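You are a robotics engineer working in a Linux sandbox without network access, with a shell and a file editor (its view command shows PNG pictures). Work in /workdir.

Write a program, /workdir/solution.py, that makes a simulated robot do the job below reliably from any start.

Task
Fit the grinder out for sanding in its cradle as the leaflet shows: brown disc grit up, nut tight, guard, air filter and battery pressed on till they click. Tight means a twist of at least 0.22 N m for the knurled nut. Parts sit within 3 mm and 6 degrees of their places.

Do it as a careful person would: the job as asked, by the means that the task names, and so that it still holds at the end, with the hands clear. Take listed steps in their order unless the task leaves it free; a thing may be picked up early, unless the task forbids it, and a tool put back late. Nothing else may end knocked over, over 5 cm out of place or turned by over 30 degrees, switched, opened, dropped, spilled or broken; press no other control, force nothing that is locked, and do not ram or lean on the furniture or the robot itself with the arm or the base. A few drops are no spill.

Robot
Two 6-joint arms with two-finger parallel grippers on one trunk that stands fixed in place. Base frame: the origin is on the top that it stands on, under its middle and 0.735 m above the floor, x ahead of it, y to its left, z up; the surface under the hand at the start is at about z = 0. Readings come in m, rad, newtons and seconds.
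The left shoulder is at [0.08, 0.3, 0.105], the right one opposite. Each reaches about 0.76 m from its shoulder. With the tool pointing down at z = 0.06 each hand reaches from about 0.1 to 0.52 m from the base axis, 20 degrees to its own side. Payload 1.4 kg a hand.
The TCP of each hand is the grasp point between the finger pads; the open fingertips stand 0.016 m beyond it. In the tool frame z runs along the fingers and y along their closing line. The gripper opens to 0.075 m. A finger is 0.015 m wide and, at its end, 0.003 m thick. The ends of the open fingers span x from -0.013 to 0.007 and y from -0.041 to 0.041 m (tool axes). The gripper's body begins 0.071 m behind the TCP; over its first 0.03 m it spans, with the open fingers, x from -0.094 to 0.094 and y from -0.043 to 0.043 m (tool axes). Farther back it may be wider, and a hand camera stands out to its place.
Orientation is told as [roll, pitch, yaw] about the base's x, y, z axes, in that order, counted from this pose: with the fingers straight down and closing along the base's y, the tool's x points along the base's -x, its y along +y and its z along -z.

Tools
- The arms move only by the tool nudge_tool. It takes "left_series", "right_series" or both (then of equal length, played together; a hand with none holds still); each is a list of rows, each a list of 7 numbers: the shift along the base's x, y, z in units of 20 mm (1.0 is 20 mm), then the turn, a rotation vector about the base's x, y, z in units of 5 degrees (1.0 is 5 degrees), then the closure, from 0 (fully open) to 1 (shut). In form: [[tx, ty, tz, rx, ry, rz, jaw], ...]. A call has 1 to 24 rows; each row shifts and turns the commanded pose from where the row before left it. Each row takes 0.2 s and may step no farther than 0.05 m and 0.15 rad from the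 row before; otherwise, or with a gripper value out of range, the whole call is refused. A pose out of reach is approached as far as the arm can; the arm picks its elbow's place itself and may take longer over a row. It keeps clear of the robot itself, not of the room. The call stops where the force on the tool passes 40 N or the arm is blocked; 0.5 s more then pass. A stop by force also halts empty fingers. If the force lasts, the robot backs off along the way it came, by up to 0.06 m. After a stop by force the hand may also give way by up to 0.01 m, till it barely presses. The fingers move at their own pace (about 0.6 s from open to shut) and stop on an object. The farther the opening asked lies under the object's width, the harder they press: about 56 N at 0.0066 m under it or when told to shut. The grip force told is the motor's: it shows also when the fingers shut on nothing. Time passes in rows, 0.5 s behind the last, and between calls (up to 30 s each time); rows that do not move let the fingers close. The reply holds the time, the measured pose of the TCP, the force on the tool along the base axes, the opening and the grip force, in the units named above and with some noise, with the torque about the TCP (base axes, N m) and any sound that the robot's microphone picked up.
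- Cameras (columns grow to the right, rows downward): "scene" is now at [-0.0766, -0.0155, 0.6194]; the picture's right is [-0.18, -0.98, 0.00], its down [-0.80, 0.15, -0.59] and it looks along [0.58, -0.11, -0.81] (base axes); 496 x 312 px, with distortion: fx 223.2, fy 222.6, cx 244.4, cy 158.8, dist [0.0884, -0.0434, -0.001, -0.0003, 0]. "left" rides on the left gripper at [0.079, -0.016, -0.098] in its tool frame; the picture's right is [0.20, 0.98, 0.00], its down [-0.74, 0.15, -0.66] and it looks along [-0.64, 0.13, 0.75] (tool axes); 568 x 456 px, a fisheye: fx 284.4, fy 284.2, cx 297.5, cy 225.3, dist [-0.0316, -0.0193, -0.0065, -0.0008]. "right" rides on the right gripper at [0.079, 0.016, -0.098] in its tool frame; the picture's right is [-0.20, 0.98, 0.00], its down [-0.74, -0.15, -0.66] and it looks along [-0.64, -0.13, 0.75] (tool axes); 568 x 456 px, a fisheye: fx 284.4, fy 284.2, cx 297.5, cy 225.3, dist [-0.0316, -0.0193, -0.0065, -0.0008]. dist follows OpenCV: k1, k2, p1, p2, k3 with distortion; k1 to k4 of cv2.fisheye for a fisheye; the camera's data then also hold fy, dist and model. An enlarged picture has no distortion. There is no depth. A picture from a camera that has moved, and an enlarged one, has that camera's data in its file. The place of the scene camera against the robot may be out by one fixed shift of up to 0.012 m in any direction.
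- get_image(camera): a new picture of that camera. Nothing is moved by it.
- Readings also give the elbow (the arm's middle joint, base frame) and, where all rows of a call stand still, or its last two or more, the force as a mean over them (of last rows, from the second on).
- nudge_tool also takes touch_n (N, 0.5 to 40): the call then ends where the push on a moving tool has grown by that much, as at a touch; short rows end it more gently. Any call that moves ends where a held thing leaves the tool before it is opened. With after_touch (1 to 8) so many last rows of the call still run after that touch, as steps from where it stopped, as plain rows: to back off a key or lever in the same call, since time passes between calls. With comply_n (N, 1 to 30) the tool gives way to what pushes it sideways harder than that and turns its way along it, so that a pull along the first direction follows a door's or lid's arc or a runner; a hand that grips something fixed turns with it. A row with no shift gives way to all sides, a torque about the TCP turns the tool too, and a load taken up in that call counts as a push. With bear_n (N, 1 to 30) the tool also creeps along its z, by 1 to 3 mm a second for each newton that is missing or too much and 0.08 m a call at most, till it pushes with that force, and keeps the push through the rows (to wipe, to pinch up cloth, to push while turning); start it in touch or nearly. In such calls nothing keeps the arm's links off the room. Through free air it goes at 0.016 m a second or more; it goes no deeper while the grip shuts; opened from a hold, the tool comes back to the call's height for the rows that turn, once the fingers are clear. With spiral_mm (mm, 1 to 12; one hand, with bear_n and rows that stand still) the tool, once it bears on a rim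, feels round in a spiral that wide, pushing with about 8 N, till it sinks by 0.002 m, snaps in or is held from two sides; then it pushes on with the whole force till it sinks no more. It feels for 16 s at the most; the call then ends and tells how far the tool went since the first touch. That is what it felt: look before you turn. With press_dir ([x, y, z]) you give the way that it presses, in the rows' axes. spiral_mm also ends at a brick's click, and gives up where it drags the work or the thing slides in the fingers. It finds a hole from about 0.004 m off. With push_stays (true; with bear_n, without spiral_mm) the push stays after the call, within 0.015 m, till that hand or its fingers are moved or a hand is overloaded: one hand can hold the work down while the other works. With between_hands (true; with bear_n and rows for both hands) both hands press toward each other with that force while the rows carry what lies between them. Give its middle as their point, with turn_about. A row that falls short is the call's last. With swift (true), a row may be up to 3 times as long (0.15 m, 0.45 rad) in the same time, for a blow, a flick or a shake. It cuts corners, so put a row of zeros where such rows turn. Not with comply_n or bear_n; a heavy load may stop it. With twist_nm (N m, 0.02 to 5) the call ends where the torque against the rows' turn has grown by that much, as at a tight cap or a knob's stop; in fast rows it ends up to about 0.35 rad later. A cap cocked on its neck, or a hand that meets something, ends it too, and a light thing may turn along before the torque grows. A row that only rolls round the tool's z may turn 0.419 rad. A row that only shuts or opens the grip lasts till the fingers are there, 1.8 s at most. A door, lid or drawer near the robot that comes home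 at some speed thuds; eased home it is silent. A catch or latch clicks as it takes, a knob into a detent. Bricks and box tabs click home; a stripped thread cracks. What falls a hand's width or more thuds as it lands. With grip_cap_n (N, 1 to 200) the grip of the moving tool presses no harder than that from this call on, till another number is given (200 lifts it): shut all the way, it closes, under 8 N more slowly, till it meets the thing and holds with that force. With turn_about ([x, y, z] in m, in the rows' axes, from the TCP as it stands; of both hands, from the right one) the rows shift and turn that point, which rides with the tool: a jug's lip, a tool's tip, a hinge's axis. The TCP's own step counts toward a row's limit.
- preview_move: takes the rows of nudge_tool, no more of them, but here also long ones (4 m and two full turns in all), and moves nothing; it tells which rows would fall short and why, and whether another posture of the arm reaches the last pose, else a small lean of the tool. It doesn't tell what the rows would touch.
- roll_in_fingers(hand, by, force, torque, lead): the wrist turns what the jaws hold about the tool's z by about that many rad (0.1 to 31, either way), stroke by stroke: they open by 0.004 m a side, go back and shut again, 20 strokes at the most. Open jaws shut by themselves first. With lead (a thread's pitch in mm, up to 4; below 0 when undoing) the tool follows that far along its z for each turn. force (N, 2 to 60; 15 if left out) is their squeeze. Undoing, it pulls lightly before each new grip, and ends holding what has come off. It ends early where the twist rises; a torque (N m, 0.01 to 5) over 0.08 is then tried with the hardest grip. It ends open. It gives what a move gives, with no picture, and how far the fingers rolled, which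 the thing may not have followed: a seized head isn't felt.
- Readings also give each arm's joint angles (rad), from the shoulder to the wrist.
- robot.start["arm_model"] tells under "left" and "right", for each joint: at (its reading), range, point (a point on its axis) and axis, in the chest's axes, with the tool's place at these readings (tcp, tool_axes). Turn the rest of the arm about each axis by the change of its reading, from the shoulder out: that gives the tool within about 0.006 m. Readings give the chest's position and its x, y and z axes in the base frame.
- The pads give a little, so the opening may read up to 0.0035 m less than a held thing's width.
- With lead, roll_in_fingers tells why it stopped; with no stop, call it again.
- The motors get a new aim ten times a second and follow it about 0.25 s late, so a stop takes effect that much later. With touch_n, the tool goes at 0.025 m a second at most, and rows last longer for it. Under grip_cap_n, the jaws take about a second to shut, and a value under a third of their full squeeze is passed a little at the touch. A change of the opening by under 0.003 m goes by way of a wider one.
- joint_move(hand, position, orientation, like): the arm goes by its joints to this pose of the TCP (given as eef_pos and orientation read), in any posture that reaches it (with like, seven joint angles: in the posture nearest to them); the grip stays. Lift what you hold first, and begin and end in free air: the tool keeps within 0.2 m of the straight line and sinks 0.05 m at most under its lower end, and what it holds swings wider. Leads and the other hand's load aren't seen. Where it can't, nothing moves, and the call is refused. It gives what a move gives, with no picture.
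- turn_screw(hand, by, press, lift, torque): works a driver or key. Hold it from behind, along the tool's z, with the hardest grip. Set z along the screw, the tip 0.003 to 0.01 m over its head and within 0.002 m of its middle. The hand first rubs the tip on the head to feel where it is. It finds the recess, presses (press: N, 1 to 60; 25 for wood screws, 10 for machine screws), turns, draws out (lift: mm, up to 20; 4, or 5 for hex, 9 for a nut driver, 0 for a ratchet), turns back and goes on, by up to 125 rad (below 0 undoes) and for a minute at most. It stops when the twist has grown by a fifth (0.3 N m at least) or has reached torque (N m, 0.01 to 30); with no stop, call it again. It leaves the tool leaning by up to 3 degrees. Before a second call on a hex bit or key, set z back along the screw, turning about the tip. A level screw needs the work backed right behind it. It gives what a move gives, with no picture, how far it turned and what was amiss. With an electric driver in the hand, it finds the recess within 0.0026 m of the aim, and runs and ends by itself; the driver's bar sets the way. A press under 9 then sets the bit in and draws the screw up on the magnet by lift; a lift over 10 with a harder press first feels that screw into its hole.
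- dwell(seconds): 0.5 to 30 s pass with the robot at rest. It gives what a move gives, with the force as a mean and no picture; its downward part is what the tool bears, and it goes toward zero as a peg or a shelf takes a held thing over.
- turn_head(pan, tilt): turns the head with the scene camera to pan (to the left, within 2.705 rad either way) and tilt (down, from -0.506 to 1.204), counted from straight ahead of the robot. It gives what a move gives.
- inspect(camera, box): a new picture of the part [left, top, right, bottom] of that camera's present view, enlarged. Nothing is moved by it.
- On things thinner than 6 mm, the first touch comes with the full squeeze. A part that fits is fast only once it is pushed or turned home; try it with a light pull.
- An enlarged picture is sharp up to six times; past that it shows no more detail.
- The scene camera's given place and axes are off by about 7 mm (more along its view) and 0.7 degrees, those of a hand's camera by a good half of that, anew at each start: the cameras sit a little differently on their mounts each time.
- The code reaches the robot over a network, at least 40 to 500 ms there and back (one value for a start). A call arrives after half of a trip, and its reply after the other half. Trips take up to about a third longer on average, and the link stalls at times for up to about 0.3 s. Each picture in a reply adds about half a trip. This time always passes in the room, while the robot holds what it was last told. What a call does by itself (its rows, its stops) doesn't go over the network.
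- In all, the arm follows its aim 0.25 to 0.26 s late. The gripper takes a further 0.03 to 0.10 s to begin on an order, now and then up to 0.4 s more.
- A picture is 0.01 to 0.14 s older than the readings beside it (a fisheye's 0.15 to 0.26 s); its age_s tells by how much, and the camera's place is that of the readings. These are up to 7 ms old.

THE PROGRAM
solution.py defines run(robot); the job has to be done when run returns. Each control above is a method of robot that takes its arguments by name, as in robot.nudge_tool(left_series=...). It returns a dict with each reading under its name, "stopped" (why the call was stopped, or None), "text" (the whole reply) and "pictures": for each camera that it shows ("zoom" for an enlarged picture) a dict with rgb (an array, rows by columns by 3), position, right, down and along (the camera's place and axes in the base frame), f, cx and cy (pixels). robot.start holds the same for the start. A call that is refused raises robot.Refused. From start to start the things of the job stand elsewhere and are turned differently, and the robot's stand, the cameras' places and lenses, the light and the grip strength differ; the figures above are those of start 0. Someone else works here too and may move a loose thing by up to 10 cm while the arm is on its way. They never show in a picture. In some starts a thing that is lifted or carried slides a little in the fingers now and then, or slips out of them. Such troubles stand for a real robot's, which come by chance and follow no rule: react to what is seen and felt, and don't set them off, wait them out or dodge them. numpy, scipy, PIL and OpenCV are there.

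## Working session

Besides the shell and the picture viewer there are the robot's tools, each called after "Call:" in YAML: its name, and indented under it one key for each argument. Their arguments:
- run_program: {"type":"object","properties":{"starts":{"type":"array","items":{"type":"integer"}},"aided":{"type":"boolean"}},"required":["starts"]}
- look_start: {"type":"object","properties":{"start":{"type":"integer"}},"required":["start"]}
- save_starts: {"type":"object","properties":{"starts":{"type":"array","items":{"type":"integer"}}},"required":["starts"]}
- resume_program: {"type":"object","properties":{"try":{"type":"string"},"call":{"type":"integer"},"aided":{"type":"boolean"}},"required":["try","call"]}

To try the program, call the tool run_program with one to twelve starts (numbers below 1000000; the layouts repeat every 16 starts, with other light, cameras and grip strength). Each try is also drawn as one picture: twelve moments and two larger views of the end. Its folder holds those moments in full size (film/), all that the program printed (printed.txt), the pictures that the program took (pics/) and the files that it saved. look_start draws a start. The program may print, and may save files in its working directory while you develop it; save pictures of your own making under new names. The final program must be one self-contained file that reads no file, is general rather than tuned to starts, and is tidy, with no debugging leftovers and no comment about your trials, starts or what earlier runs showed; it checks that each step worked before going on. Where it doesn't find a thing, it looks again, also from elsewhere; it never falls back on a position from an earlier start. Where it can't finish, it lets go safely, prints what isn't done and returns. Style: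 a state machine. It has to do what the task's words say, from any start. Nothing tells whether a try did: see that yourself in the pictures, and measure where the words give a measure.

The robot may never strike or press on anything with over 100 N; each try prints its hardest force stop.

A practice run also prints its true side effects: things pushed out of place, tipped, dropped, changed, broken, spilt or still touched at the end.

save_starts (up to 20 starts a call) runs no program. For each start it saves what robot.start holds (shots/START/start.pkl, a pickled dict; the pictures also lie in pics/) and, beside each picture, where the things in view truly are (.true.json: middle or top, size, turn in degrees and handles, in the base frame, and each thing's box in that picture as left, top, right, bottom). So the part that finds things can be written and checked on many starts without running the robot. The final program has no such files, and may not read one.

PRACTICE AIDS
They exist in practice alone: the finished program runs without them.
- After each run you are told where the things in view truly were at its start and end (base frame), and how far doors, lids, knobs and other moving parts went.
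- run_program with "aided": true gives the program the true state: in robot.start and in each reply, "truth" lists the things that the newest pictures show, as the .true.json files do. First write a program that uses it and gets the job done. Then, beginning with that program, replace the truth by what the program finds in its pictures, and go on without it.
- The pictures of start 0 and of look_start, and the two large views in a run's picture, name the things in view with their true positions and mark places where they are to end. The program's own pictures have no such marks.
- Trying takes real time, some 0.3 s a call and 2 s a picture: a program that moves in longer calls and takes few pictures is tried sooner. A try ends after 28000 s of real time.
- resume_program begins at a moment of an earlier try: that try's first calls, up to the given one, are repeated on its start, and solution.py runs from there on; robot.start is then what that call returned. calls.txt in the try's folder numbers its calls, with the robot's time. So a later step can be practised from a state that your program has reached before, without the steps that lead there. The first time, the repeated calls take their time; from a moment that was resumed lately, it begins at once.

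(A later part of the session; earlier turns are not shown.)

Call:
run_program:
  starts: [2]
  aided: true

```text
start 2: the program ran to its end; ended at 15 s after 10 calls; force stops 0; side effects: none; picture: runs/010_start2/film.png
truly, at the start (base frame, m): steel flange middle [0.266, -0.083, 0.004], turned -161.0 degrees; red backing pad middle [0.28, 0.24, 0.069], turned -90.0 degrees; brown sanding disc middle [0.42, 0.24, 0.061], turned -90.0 degrees; black guard middle [0.259, -0.251, 0.027], turned -76.0 degrees; knurled nut middle [0.465, 0.019, 0.007], turned 35.0 degrees; orange air filter middle [0.257, 0.081, 0.022], turned 110.0 degrees; battery pack middle [0.512, -0.233, 0.05], turned 68.0 degrees; blue sanding disc middle [0.36, 0.37, 0.061], turned -90.0 degrees; cordless grinder middle [0.411, -0.006, 0.096], turned -90.0 degrees; torch middle [0.67, 0.44, 0.022], turned -102.0 degrees; lid middle [0.67, -0.47, 0.153], turned -80.0 degrees; penetrating oil can middle [0.67, -0.47, 0.081], turned -80.0 degrees; leaflet middle [0.636, 0.059, 0.133], turned -85.0 degrees
truly, at the end (base frame, m): steel flange middle [0.266, -0.083, 0.004], turned -161.0 degrees; red backing pad middle [0.28, 0.24, 0.069], turned -90.0 degrees; brown sanding disc middle [0.42, 0.24, 0.061], turned -90.0 degrees; black guard middle [0.259, -0.251, 0.027], turned -76.0 degrees; knurled nut middle [0.465, 0.019, 0.007], turned 35.0 degrees; orange air filter middle [0.257, 0.081, 0.022], turned 110.0 degrees; battery pack middle [0.512, -0.233, 0.05], turned 68.0 degrees; blue sanding disc middle [0.36, 0.37, 0.061], turned -90.0 degrees; lid middle [0.67, -0.47, 0.153], turned -80.0 degrees; penetrating oil can middle [0.67, -0.47, 0.081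], turned -80.0 degrees
[  0    0s] == survey ['guard'] left  gap 75.1 F [ 0.2 -0.2 -0.1]
[  0    1s]     observe left left q0.86 n101 d [-6.44  3.44 11.46] [-0.07  0.1  -0.09]
[  0    1s]     observe right right q0.83 n102 d [-0.11 -1.18 -3.15] [ 0.46  0.1  -0.05]
[ 10   25s]     observe scene grinder q0.70 n588 d [-0.79 -8.52 12.01] [0.25 0.43 0.5 ]
[ 10   25s]     observe scene cradle q0.69 n443 d [-0.81 -1.33 -0.07] [-0.59 -0.23 -0.17]
[ 10   26s]     observe scene pad q0.86 n125 d [ 0.47 -0.56 -0.52] [-0.13  0.26 -0.85]
[ 10   26s]     observe scene blue disc q0.86 n104 d [ 0.27 -0.79  0.34] [ 0.16  0.29 -0.  ]
[ 10   26s]     observe scene disc q0.82 n104 d [-0.9   0.36  0.53] [-0.04 -0.5   0.  ]
[ 10   28s]     observe scene battery q0.79 n265 d [0.01 0.45 0.34] [ 0.05  0.2  -1.96]
[ 10   30s]     observe scene guard q0.81 n219 d [ 0.47 -0.29 -0.49] [0.01 0.03 4.14]
[ 10   31s]     observe scene filter q0.83 n123 d [ 1.06 -0.72 -0.04] [-0.03  0.05  1.25]
[ 10   31s]     observe scene nut q0.85 n71 d [-3.41 -0.26 -0.03] [ 0.02 -0.    0.14]
[ 10   32s]     observe scene flange q0.72 n109 d [0.8  1.12 0.04] [ 0.   -0.02  0.62]
[ 10   32s] == find ['guard'] left  TRUE [ 259. -251.   27.] z0 tilt 0 yaw -76.0 gap 75.1 F [-2.  -1.4 -3.1]
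[ 10   32s] == approach ['guard'] left  TRUE [ 259. -251.   27.] z0 tilt 0 yaw -76.0 gap 75.1 F [-2.  -1.4 -3.1]
[ 10   38s] SETBACK no clear way was found
no clear way was found
```

```bash
cd /workdir; cat $(ls -d runs/* | tail -1)/printed.txt
```

```text
[  0    0s] == survey ['guard'] left  gap 75.1 F [ 0.2 -0.2 -0.1]
[  0    1s]     observe left left q0.86 n101 d [-6.44  3.44 11.46] [-0.07  0.1  -0.09]
[  0    1s]     observe right right q0.83 n102 d [-0.11 -1.18 -3.15] [ 0.46  0.1  -0.05]
[ 10   25s]     observe scene grinder q0.70 n588 d [-0.79 -8.52 12.01] [0.25 0.43 0.5 ]
[ 10   25s]     observe scene cradle q0.69 n443 d [-0.81 -1.33 -0.07] [-0.59 -0.23 -0.17]
[ 10   26s]     observe scene pad q0.86 n125 d [ 0.47 -0.56 -0.52] [-0.13  0.26 -0.85]
[ 10   26s]     observe scene blue disc q0.86 n104 d [ 0.27 -0.79  0.34] [ 0.16  0.29 -0.  ]
[ 10   26s]     observe scene disc q0.82 n104 d [-0.9   0.36  0.53] [-0.04 -0.5   0.  ]
[ 10   28s]     observe scene battery q0.79 n265 d [0.01 0.45 0.34] [ 0.05  0.2  -1.96]
[ 10   30s]     observe scene guard q0.81 n219 d [ 0.47 -0.29 -0.49] [0.01 0.03 4.14]
[ 10   31s]     observe scene filter q0.83 n123 d [ 1.06 -0.72 -0.04] [-0.03  0.05  1.25]
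[ 10   31s]     observe scene nut q0.85 n71 d [-3.41 -0.26 -0.03] [ 0.02 -0.    0.14]
[ 10   32s]     observe scene flange q0.72 n109 d [0.8  1.12 0.04] [ 0.   -0.02  0.62]
[ 10   32s] == find ['guard'] left  TRUE [ 259. -251.   27.] z0 tilt 0 yaw -76.0 gap 75.1 F [-2.  -1.4 -3.1]
[ 10   32s] == approach ['guard'] left  TRUE [ 259. -251.   27.] z0 tilt 0 yaw -76.0 gap 75.1 F [-2.  -1.4 -3.1]
[ 10   38s] SETBACK no clear way was found
no clear way was found
```

```bash
cd /workdir; ls; wc -l src/*.py dev/*.py
```

```text
__pycache__
build.sh
dev
go.py
mont.py
pics
runs
shots
solution.py
src
start0
    98 src/00_geometry.py
    79 src/10_kinematics.py
   353 src/20_shapes.py
   188 src/30_vision.py
   177 src/40_world.py
   152 src/50_planner.py
   114 src/60_arms.py
   253 src/70_eyes.py
   190 src/80_parts.py
   221 src/90_job.py
    37 dev/D.py
    10 dev/L.py
     8 dev/armfit.py
   105 dev/ba.py
    28 dev/e1.py
    43 dev/e2.py
    28 dev/e3.py
    39 dev/e4.py
    12 dev/e5.py
    62 dev/fingerfit.py
    33 dev/fit.py
    34 dev/kin.py
    18 dev/kin0.py
    37 dev/lib0.py
    50 dev/lib1.py
   109 dev/models.py
    19 dev/off.py
   114 dev/shape.py
    70 dev/tail.py
    20 dev/tail0.py
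    28 dev/x1.py
  2729 total
```

```bash
cd /workdir; cat src/00_geometry.py src/10_kinematics.py src/20_shapes.py
```

```text
"""Fits a cordless grinder out for sanding: guard, flange, pad, disc, nut, air filter, battery.

Edge models of the parts are laid on the camera pictures; a Kalman filter turns these fits into the poses of
the parts and the errors of arms and cameras. A state machine (class Job) fetches and fits one part after another.
"""
import copy
from dataclasses import dataclass
from functools import lru_cache
from itertools import product

import cv2
import numpy as np
from scipy.spatial import ConvexHull
from scipy.spatial.transform import Rotation

# ---------------------------------------------------------------------------------------------------------------------
# Geometry. A pose is a 4 x 4 matrix, a twist a shift followed by a rotation vector.
# ---------------------------------------------------------------------------------------------------------------------

MM = 0.001
DEG = np.pi / 180
EX, EY, EZ = np.eye(3)
norm = np.linalg.norm


def unit(v):
    v = np.asarray(v, float)
    return v / (norm(v, axis=-1, keepdims=True) + 1e-12)


def wrap(angle):
    return (angle + np.pi) % (2 * np.pi) - np.pi


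def shift(x=0.0, y=0.0, z=0.0):
    T = np.eye(4)
    T[:3, 3] = x, y, z
    return T


def turn(axis, angle):
    """The turn about the x, y or z axis (0, 1, 2); an array of angles gives an array of poses."""
    i, j = (axis + 1) % 3, (axis + 2) % 3
    T = np.zeros(np.shape(angle) + (4, 4))
    T[..., 3, 3] = T[..., axis, axis] = 1
    T[..., i, i] = T[..., j, j] = np.cos(angle)
    T[..., j, i] = np.sin(angle)
    T[..., i, j] = -np.sin(angle)
    return T


def pose(position, rotation):
    T = shift(*position)
    T[:3, :3] = rotation
    return T


def inverse(T):
    return pose(-T[:3, :3].T @ T[:3, 3], T[:3, :3].T)


def carry(T, X):
    """The points X as moved by the pose, or by each of the poses, T."""
    return X @ np.swapaxes(T[..., :3, :3], -1, -2) + T[..., None, :3, 3]


def from_twist(x):
    return pose(x[:3], Rotation.from_rotvec(x[3:]).as_matrix())


def to_twist(T):
    return np.r_[T[:3, 3], Rotation.from_matrix(T[:3, :3]).as_rotvec()]


def adjoint(T):
    R = T[:3, :3]
    return np.block([[R, np.cross(T[:3, 3], R.T).T], [np.zeros((3, 3)), R]])


def between(A, B, share):
    """The pose that lies this share of the straight way from A to B."""
    return A @ from_twist(share * to_twist(inverse(A) @ B))


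def yaw_of(T):
    return np.arctan2(T[1, 0], T[0, 0])


def lean_of(T):
    return np.arccos(np.clip(T[2, 2], -1, 1))


def circle(count, first=0.0, last=360.0):
    """Level unit vectors, evenly spread between two angles in degrees."""
    a = (first + (np.arange(count) + 0.5) / count * (last - first)) * DEG
    return np.stack([np.cos(a), np.sin(a), 0 * a], 1)


# ---------------------------------------------------------------------------------------------------------------------
# The arms' kinematics
# ---------------------------------------------------------------------------------------------------------------------

SIDES = {"left": 1.0, "right": -1.0}
JOINT_LOW = np.array([-2.58309, -1.53589, 0.03491, -1.53589, 0.03491, -2.05949])
JOINT_HIGH = np.array([3.01942, 2.05949, 3.05433, 1.53589, 3.10669, 2.05949])
SHOULDER, UPPER_ARM, FOREARM, WRIST = 0.02, 0.264, (0.245, 0.06), 0.074
ROLL_TO_TOOL = shift(0.1663, 0, -0.044) @ turn(1, np.pi / 2)
FINGERS_DOWN = np.diag([-1.0, 1.0, -1.0, 1.0])
FULL_GAP = 0.075


def base_of(side):
    return np.array([0.06, 0.3 * SIDES[side], 0.105])


def link_frames(side, q):
    """The frames of the six links and of the tool, for one set of joint angles or an array of sets."""
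    s, q = SIDES[side], np.moveaxis(np.asarray(q), -1, 0)
    steps = (shift(*base_of(side)) @ turn(2, -s * q[0]), shift(x=SHOULDER) @ turn(1, q[1]),
             shift(z=UPPER_ARM) @ turn(1, q[2] - np.pi / 2), shift(x=FOREARM[0], z=FOREARM[1]) @ turn(1, q[3]),
             shift(x=WRIST) @ turn(2, s * (q[4] - np.pi / 2)), turn(0, -s * q[5]), ROLL_TO_TOOL)
    frames = [steps[0]]
    for step in steps[1:]:
        frames.append(frames[-1] @ step)
    return frames


def tool_pose(side, q):
    return link_frames(side, q)[-1]


def joint_twists(side, q):
    """Each joint's twist about the base frame's origin, as columns."""
    s = SIDES[side]
    columns = []
    for frame, axis in zip(link_frames(side, q), (-s * EZ, EY, EY, EY, s * EZ, -s * EX)):
        axis = frame[:3, :3] @ axis
        columns.append(np.r_[np.cross(frame[:3, 3], axis), axis])
    return np.array(columns).T


def joint_angles(side, T):
    """The joint angles for one tool pose or an array of them, elbow up; NaN where it is out of reach."""
    s, F = SIDES[side], T @ inverse(ROLL_TO_TOOL)
    w = F[..., :3, 3] - base_of(side)
    swing = np.arctan2(w[..., 1], w[..., 0])
    G = turn(2, -swing) @ F
    bend = np.arcsin(np.clip(G[..., 1, 0], -1, 1))
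    pitch = wrap(np.arctan2(-G[..., 2, 0], G[..., 0, 0]) - np.pi / 2) + np.pi / 2
    H = turn(2, -bend) @ turn(1, -pitch) @ G
    out = np.hypot(w[..., 0], w[..., 1]) - SHOULDER - WRIST * np.cos(pitch)
    up = w[..., 2] + WRIST * np.sin(pitch)
    forearm = np.hypot(*FOREARM)
    cosine = (out ** 2 + up ** 2 - UPPER_ARM ** 2 - forearm ** 2) / (2 * UPPER_ARM * forearm)
    elbow = np.arccos(np.where(np.abs(cosine) <= 1, cosine, np.nan))
    q2 = np.arctan2(out, up) - np.arctan2(forearm * np.sin(elbow), UPPER_ARM + forearm * np.cos(elbow))
    q3 = elbow + np.arctan2(FOREARM[1], FOREARM[0])
    return np.stack([-s * swing, q2, q3, pitch + np.pi / 2 - q2 - q3, s * bend + np.pi / 2,
                     -s * np.arctan2(H[..., 2, 1], H[..., 1, 1])], -1)


def joint_room(q):
    """How far the joints are from their limits and the arm from being stretched out; below zero if out of reach."""
    low = np.where(np.arange(6) == 2, 0.45, JOINT_LOW)
    return np.nan_to_num(np.minimum(q - low, JOINT_HIGH - q).min(-1), nan=-1.0)


def pointing(heading, tilt, roll=0.0):
    """The tool's turn with its fingers tilted from straight down toward a heading."""
    return turn(2, heading) @ turn(1, -tilt) @ FINGERS_DOWN @ turn(2, roll)


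def tool_reading(reply, side):
    turned = Rotation.from_euler("xyz", reply[side + "_orientation"]).as_matrix()
    return pose(reply[side + "_eef_pos"], turned) @ FINGERS_DOWN


# ---------------------------------------------------------------------------------------------------------------------
# Shapes: edges for the cameras, convex solids for occlusion and clearance. The builders' measures are in mm.
# ---------------------------------------------------------------------------------------------------------------------

CREASE, OUTLINE, MARK, ROUND = range(4)


class Shape:
    """An edge sample holds its place, its direction, the normals of the two faces at it, a radius and a kind."""

    def __init__(self, step=3.0):
        self.step, self.samples, self.solids, self.patches = step, [], [], []

    def _edge(self, P, direction, first, second, radius, kind):
        if second is None:
            second, kind = first, MARK
        columns = (P * MM, unit(direction), unit(first), unit(second), [radius * MM], [kind])
        self.samples.append(np.hstack([np.broadcast_to(c, (len(P), np.shape(c)[-1])) for c in columns]))

    def line(self, A, B, first, second=None, radius=0.0, kind=CREASE):
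        A, B = np.array(A, float), np.array(B, float)
        count = max(2, round(norm(B - A) / self.step))
        self._edge(A + (np.arange(count)[:, None] + 0.5) / count * (B - A), B - A, first, second, radius, kind)

    def arc(self, R, z, first, second=None, radius=0.0, kind=CREASE, span=(0, 360), at=(0, 0, 0), axes=np.eye(3)):
        """An arc about the third axis; its faces' normals are given as (outward, along the axis)."""
        count = round(max(R / self.step, 3) * (span[1] - span[0]) * DEG)
        out, up = circle(count, *span) @ axes, axes[2]
        normals = [n and n[0] * out + n[1] * up for n in (first, second)]
        self._edge(at + R * out + z * up, np.cross(up, out), *normals, radius, kind)

    def rod(self, A, B, R, side=(0, 0, 0)):
        """The two outlines of a cylinder, or the one toward the given side."""
        self.line(A, B, side, side, R, ROUND)
        self.line(B, A, side, side, R, ROUND)

    def solid(self, points):
        self.solids.append(np.array(points, float) * MM)

    def drum(self, *levels, at=(0, 0, 0)):
        """A round solid through the given (radius, height) pairs."""
        self.solid(np.vstack([at + R * circle(16 if R > 10 else 8) + z * EZ for R, z in levels]))

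    def block(self, low, high):
        self.solid(list(product(*zip(low, high))))

    def box(self, corner, opposite, radius=0.0, kind=CREASE, skip=()):
        """A block and its edges, but for those of the faces in skip, given as (axis, 0 or 1)."""
        low, high = np.minimum(corner, opposite) * 1.0, np.maximum(corner, opposite) * 1.0
        ends, axes = np.array([low + radius, high - radius]), np.eye(3)
        for k, a, b in product(range(3), (0, 1), (0, 1)):
            i, j = (k + 1) % 3, (k + 2) % 3
            if (i, a) not in skip and (j, b) not in skip:
                A, B = ends.copy()
                A[i] = B[i] = ends[a, i]
                A[j] = B[j] = ends[b, j]
                self.line(A, B, axes[i] * (2 * a - 1), axes[j] * (2 * b - 1), radius, kind)
        self.block(low + 0.3 * radius, high - 0.3 * radius)

    def patch(self, colour, points):
        """Points at which a picture of the thing shows this colour."""
        self.patches.append((colour, np.array(points, float) * MM))

    def finish(self):
        A = np.vstack(self.samples or [np.zeros((0, 14))])
        self.P, self.direction, self.first, self.second = np.split(A[:, :12], 4, axis=1)
        self.radius, self.kind = A[:, 12:13], A[:, 13]
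        faces = [np.unique(ConvexHull(points).equations.round(6), axis=0) for points in self.solids]
        self.planes, self.starts = np.vstack(faces), np.cumsum([0] + [len(f) for f in faces[:-1]])
        corners = np.vstack(self.solids)
        self.low, self.high = corners.min(0), corners.max(0)
        self.middle, self.reach = (self.low + self.high) / 2, norm(self.high - self.low) / 2
        points = np.vstack([corners, self.P])
        self.skin = points[np.unique((points / 0.008).round(), axis=0, return_index=True)[1]]
        return self

    def contour(self, eye):
        """The edges as seen from the eye: points, outward normals, whether they face it, whether they are outline."""
        sight = unit(self.P - eye)
        a, b = (self.first * sight).sum(1), (self.second * sight).sum(1)
        mean, normal = unit(self.first + self.second), unit(np.cross(self.direction, sight))
        rounded, outward = self.kind == ROUND, (normal * mean).sum(1) >= 0
        outline = rounded | (a * b < 0)
        grazed = unit(normal - sight * self.radius / norm(self.P - eye, axis=1, keepdims=True))
        normal = np.where(rounded[:, None], grazed, np.where(outward[:, None], normal, -normal))
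        facing = np.where(rounded, outward, outline | ((np.maximum(a, b) < -0.12) & (self.kind != OUTLINE)))
        facing &= np.abs((self.direction * sight).sum(1)) < 0.97
        return self.P + self.radius * np.where(outline[:, None], normal, mean), normal, facing, outline

    def hides(self, eye, X, slack=0.002):
        """Which of the points X lie behind this thing as seen from the eye."""
        length, sight = norm(X - eye, axis=1), unit(X - eye)
        hidden = norm(np.cross(sight, self.middle - eye), axis=1) < self.reach
        rate = sight[hidden] @ self.planes[:, :3].T
        rate[np.abs(rate) < 1e-9] = 1e-9
        way = -(self.planes[:, :3] @ eye + self.planes[:, 3]) / rate
        enter = np.maximum.reduceat(np.where(rate < 0, way, -9), self.starts, 1)
        leave = np.minimum.reduceat(np.where(rate > 0, way, 9), self.starts, 1)
        hidden[hidden] = ((enter < leave) & (leave > 0) & (enter < length[hidden, None] - slack)).any(1)
        return hidden

    def distance(self, X, matters):
        """A lower bound of the points' distances from the thing; it is close where they are under matters."""
        distance = np.maximum(self.low - X, X - self.high).max(-1)
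        near = distance < matters
        heights = X[near] @ self.planes[:, :3].T + self.planes[:, 3]
        distance[near] = np.maximum(distance[near], np.maximum.reduceat(heights, self.starts, 1).min(1))
        return distance


def lattice(*values):
    return list(product(*values))


def grinder_shape():
    """Origin under the spindle on the table, x toward the battery, y along the side handle."""
    s = Shape()
    s.rod((0, 0, 125), (0, 0, 161.5), 4.6)
    s.arc(4.4, 163.7, (0, 1))
    s.drum((4.7, 121), (4.7, 164))
    s.arc(8.8, 121.7, (0, 1))
    s.arc(20.1, 119.8, (0, 1), (1, 0), 1.9)
    s.rod((0, 0, 100), (0, 0, 119), 22)
    s.arc(22, 98.6, (0, 1), (1, 0))
    s.drum((22, 98), (22, 121.5))
    head, motor, grip = (33.1, 33.0, 104.9, 16.3), (28.3, 46.8, 102.0, 22.7), (24.4, 49.6, 98.7, 16.0)

    def section(x, half, low, high, r):
        return [(x, side * (half - r + r * np.cos(a)), z + up * r * np.sin(a))
                for side in (-1, 1) for z, up in ((low + r, -1), (high - r, 1)) for a in np.arange(4) * np.pi / 6]

    for x, (half, low, high, r) in ((40.2, head), (115.4, motor)):
        s.line((x, r - half, high), (x, half - r, high), EZ)
        for side, span in ((1, (0, 90)), (-1, (90, 180))):
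            s.line((x, side * half, low + r), (x, side * half, high - r), side * EY)
            s.arc(r, 0, (1, 0), span=span, at=(x, side * (half - r), high - r), axes=np.array([EY, EZ, EX]))
    for (x0, x1, (half, low, high, r)), side in product(((20, 50, head), (75, 115, motor), (132, 180, grip)), (-1, 1)):
        for z, up in ((low + r, -1), (high - r, 1)):
            s.line((x0, side * (half - r), z), (x1, side * (half - r), z), side * EY, up * EZ, r, OUTLINE)
    s.solid(section(-31, 12, 45, 85, 8) + section(-15, *head) + section(52, *head))
    s.solid(section(52, *head) + section(70, *motor))
    s.solid(section(70, *motor) + section(116, *motor))
    s.solid(section(115, *grip) + section(190, *grip))
    s.solid(section(188, *grip) + section(206, 27, 30, 109, 6))
    s.box((205.6, -28.8, 28.3), (215.1, 28.8, 111.4), 1.4)
    for side in (-1, 1):
        s.box((215.1, side * 20.4, 33.3), (223.5, side * 29, 103.5), 0.5)
        s.box((220.4, side * 14.6, 33.3), (223.5, side * 20.4, 103.5), 0.5, skip=[(1, int(side > 0))])
        for x in (136.8 + 5.5 * slot + edge for slot in range(6) for edge in (0, 2.6)):
            s.line((x, side * 24.2, 60), (x, side * 24.2, 84), side * EY)
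    s.box((70.4, -32.9, 67.9), (94.7, -22, 80.7), 1.5)
    s.rod((2, 70, 73.6), (2, 120, 73.6), 14.4)
    s.solid([(2 + 15 * x, y, 73.6 + 15 * z) for x, z, _ in circle(8) for y in (30, 135)])
    s.patch("purple", lattice(range(48, 112, 8), (-14, 0, 14), (88, 96)))
    s.patch("dark", lattice(range(125, 200, 10), (-10, 10), (70, 90)) + lattice([2], range(60, 130, 8), [74]))
    s.patch("grey", lattice((-12, 0, 12, 24), (-14, 0, 14), (80, 98)))
    return s.finish()


def cradle_shape():
    """In the frame of a grinder that lies in its place."""
    s, foot = Shape(4.0), [(2, 0)]
    s.box((-59.4, -60, 0), (235.5, 60, 13.3), 0.3)
    s.box((-47.4, -29.1, 13.3), (-32.3, 29.1, 79.3), 0.3, skip=foot)
    s.box((-33.2, -33.9, 13.3), (11.8, 33.9, 38.3), 0.3, skip=foot)
    for side in (-1, 1):
        s.box((30.8, side * 34.8, 13.3), (56.2, side * 49.6, 83.9), 0.3, skip=foot)
        s.box((196.9, side * 30.5, 13.3), (218.3, side * 45.5, 78.9), 0.3, skip=foot)
        for x in (-47.4, 100.8):
            s.arc(3.6, 15.1, (0, 1), at=(x, side * 48.1, 0))
    return s.finish()


def guard_shape():
    """Origin in the middle of the ring's underside, x toward the shield."""
    s, half = Shape(), (-90, 90)
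    s.arc(23, 14.7, (0, 1), (-1, 0), kind=OUTLINE)
    s.arc(23, 0, (0, -1), (-1, 0), kind=OUTLINE)
    s.arc(27.7, 14.7, (0, 1), (1, 0), kind=OUTLINE, span=(90, 270))
    s.arc(27.7, 0, (0, -1), (1, 0))
    s.rod((0, 0, 1), (0, 0, 13.7), 27.7)
    for R, z, first, second in ((58, 53.4, (0, 1), (1, 0)), (56, 53.4, (0, 1), (-1, 0)),
                                (58, 17.4, (1, -1), (1, 0)), (54.2, 13.6, (0, -1), (1, -1))):
        s.arc(R, z, first, second, kind=OUTLINE, span=half)
    s.rod((0, 0, 17.4), (0, 0, 52.4), 58, EX)
    for side in (-1, 1):
        s.line((0, side * 58, 17.4), (0, side * 58, 53.4), side * EY, -EX, kind=OUTLINE)
        s.line((0, side * 56, 17.4), (0, side * 56, 53.4), -side * EY, -EX, kind=OUTLINE)
        s.line((0, side * 27.7, 14.7), (0, side * 53, 14.7), EZ, -EX, kind=OUTLINE)
        s.line((0, side * 27.7, 13.6), (0, side * 53, 13.6), -EZ, -EX, kind=OUTLINE)
    for radii, heights, first, last, count in (((23.3, 27.7), (0, 14.7), 0, 360, 12), ((27, 55), (13.4, 14.9), *half, 6),
                                               ((56.3, 58), (16, 53.4), *half, 12)):
        angles = np.linspace(first, last, count + 1) * DEG
        for pair in zip(angles, angles[1:]):
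            s.solid([(r * np.cos(a), r * np.sin(a), z) for r, a, z in product(radii, pair, heights)])
    s.box((-35.9, -7.9, 0.8), (-27.3, 7.9, 14.4), 1.0, OUTLINE)
    s.patch("dark", np.vstack([R * circle(12, -80, 80) + z * EZ for R, z in ((57, 45), (57, 25), (40, 14))]))
    s.patch("orange", lattice((-33, -30), (-4, 0, 4), (7, 13)))
    return s.finish()


def flange_shape():
    s = Shape(2.0)
    s.arc(4.9, 7.6, (0, 1), (-1, 0))
    s.arc(18.7, 7.3, (0, 1), (1, 0), 0.3)
    s.arc(18.7, 0.3, (0, -1), (1, 0), 0.3)
    s.rod((0, 0, 0.3), (0, 0, 7.3), 19)
    s.drum((19, 0), (19, 7.6))
    s.patch("grey", np.vstack([R * circle(12) + 7.6 * EZ for R in (9, 15)]))
    return s.finish()


def nut_shape():
    s = Shape(2.0)
    s.arc(4.9, 13.5, (0, 1), (-1, 0))
    s.arc(18, 13.5, (0, 1), (1, 1))
    s.arc(19.3, 11.2, (1, 1), (1, 0), kind=OUTLINE)
    s.arc(19.3, 2.4, (1, -1), (1, 0), kind=OUTLINE)
    s.arc(18, 0, (0, -1), (1, -1))
    s.rod((0, 0, 2), (0, 0, 12), 19.6)
    s.drum((17.8, 0), (19.4, 2), (19.4, 11.5), (17.8, 13.5))
    s.patch("gold", np.vstack([R * circle(12) + z * EZ for R, z in ((9, 13.5), (15, 13.5), (16, 6))]))
    return s.finish()


def pad_shape():
    s = Shape()
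    s.arc(5, 18, (0, 1), (-1, 0))
    s.arc(49, 17.2, (0, 1), (1, 0), 0.8, OUTLINE)
    s.arc(49.8, 11.5, (0.2, -1), (1, 0))
    s.rod((0, 0, 11.5), (0, 0, 17), 49.8)
    s.arc(17, 0, (0, -1), (1, -0.3))
    s.arc(18.8, 4.7, (0.2, -1), (1, -0.3))
    s.drum((18.8, 4.7), (50, 11.5), (50, 18))
    s.drum((17, 0), (18.8, 4.7))
    s.patch("red", np.vstack([R * circle(16) + 17 * EZ for R in (20, 44)]))
    return s.finish()


def disc_shape(colour):
    s = Shape()
    s.arc(49.6, 0.5, (0.01, 1), (0.01, -1), 0.5)
    s.drum((50, 0), (50, 1))
    s.patch(colour, np.vstack([R * circle(16) + EZ for R in (20, 44)]))
    return s.finish()


def stand_shape():
    s = Shape()
    s.rod((0, 0, 12), (0, 0, 58), 14.8)
    s.arc(25.1, 6.6, (0, 1), (1, 0), 1.0)
    s.arc(26.1, 0, (0, -1), (1, 0))
    for levels in (((26.1, 0), (26.1, 7.6)), ((15, 0), (15, 60)), ((4, 60), (4, 66))):
        s.drum(*levels)
    return s.finish()


def filter_shape():
    """Origin between its feet, x along the body that it straddles."""
    s = Shape()
    s.box((-20.9, -28.4, 40.4), (20.9, 28.4, 44.1), 1.3, OUTLINE)
    for side in (-1, 1):
        s.box((-20.9, side * 24.6, 0), (20.9, side * 28.4, 40.4), 1.3, OUTLINE, skip=[(2, 1)])
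    s.patch("orange", lattice((-17, -6, 6, 17), (-25, -12, 0, 12, 25), [44]) + lattice((-18, 18), (-27, 27), (8, 25)))
    return s.finish()


def battery_shape():
    """Origin in its underside, x away from the tongue."""
    s = Shape()
    s.box((-16.6, -31.3, 0), (27.5, 31.3, 98.6), 4.8, OUTLINE)
    s.box((-25, -20.3, 5.4), (-21.1, 20.3, 74.6), 0.5, OUTLINE)
    s.box((-21.1, -14.1, 5.4), (-16.6, 14.1, 74.6), 0.5, OUTLINE)
    s.box((-12.7, -12.9, 98.1), (1.1, 12.9, 100.6), 0.6, OUTLINE)
    for side in (-1, 1):
        s.line((19.6, side * 31.3, 6), (19.6, side * 31.3, 90.6), side * EY)
    s.patch("dark", lattice((-11, 22), (-26, 26), (8, 35, 62, 90)) + lattice((8, 16), (-20, 0, 20), [98]))
    s.patch("orange", lattice((-9, -3), (-8, 0, 8), [100]))
    return s.finish()


@lru_cache(maxsize=64)
def hand_shape(gap):
    """In the tool frame, with the fingers this many mm apart."""
    s, outlines = Shape(2.5), ((5.2, 3.1, 16), (6.7, 7.2, -13), (8.5, 19.9, -47.5))
    back = ((-5.8, 0.6, 16), (-19.6, 0.6, 0), (-57.6, 2.3, -48))
    for sign in (-1, 1):
        def at(x, y, z):
            return np.array([x, sign * (gap / 2 + y), z])

        inward, front = -sign * EY, [at(*p) for p in outlines]
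        s.line(at(5.2, 0.6, 15), at(8.1, 0.6, -40), EX, inward, kind=OUTLINE)
        s.line(at(5.2, 0.6, 16), at(*back[0]), EZ, inward, kind=OUTLINE)
        s.line(at(5.2, 1.1, 16), at(5.2, 2.6, 16), EZ, EX, kind=OUTLINE)
        for k, (A, B) in enumerate(zip(front, front[1:])):
            s.line(A, B, EX, sign * np.cross(A - B, EX), kind=OUTLINE)
            s.line(at(*back[k]), at(*back[k + 1]), inward, EZ - 1.2 * EX, kind=OUTLINE)
        s.solid([at(x, y, z) for z, xs, thick in ((16, (-5.8, 5.2), 3.1), (0, (-19.6, 6), 5.4), (-13, (-30, 6.7), 7.2))
                 for x in xs for y in (0.4, thick)])
        s.solid([at(x, y, z) for z, xs, thick in ((-13, (-30, 6.7), 7.2), (-48, (-58, 8.5), 20), (-71, (-80, 9), 23))
                 for x in xs for y in (0.4, thick)])
    s.block((-94, -45, -101), (12, 45, -68))
    return s.finish()


def row_of_balls(A, B, radius, count):
    return [(*p, radius) for p in np.linspace(A, B, count)]


# Balls (x, y, z, radius) that cover the links, by the index of their frames.
LINK_BALLS = {link: np.array(balls) * MM for link, balls in {
    1: row_of_balls((0, 0, 0), (0, 0, 264), 50, 7),
    2: row_of_balls((0, 0, 10), (50, 0, 60), 48, 2) + row_of_balls((90, 0, 60), (215, 0, 60), 40, 5),
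    3: row_of_balls((0, -14, 0), (0, 14, 0), 36, 2) + row_of_balls((35, 0, 45), (74, 0, 65), 42, 2),
    4: row_of_balls((-15, 0, 0), (55, 0, 0), 34, 4),
}.items()}


@lru_cache(maxsize=64)
def hand_balls(side, gap):
    """Points on the fingers and balls that cover the rest of the hand and its camera, in the tool frame."""
    balls = []
    for sign, z in product((-1, 1), (16, 11, 5, -3, -13, -25, -37, -48, -60, -70)):
        front, back, thick = (np.interp(-z, (-16, 0, 13, 48, 71), values) for values in
                              ((5.2, 6, 6.7, 8.5, 9), (-5.8, -19.6, -30, -60, -84), (3.1, 5.4, 7.2, 20, 23)))
        across = np.linspace(back, front, 2 if z > 5 else 3)
        balls += [(x, sign * (gap / 2 + y), z, 0) for x in across for y in (0, thick)]
    balls += [(x, y, -85, 19) for x in (-78, -52, -26, 0) for y in (-30, -10, 10, 30)]
    camera = (87, -17 * SIDES[side], -108)
    balls += row_of_balls((-10, 0, -127), camera, 13, 7) + [(*camera, 24)]
    return np.array(balls) * MM


def pillar_shape(radius, height):
    s = Shape()
    s.drum((radius, 0), (radius, height))
    return s.finish()


def arm_foot_shape():
    s = Shape()
    s.block((-50, -105, 0), (45, 105, 8))
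    s.drum((45, 0), (45, 70))
    return s.finish()


def leaflet_shape(width):
    """Origin in the middle of its foot, x toward its back."""
    s = Shape()
    s.solid([(x, y, z) for x, z in ((0, 0), (0, 15), (85, 275), (200, 275), (200, 0)) for y in (-width / 2, width / 2)])
    return s.finish()
```

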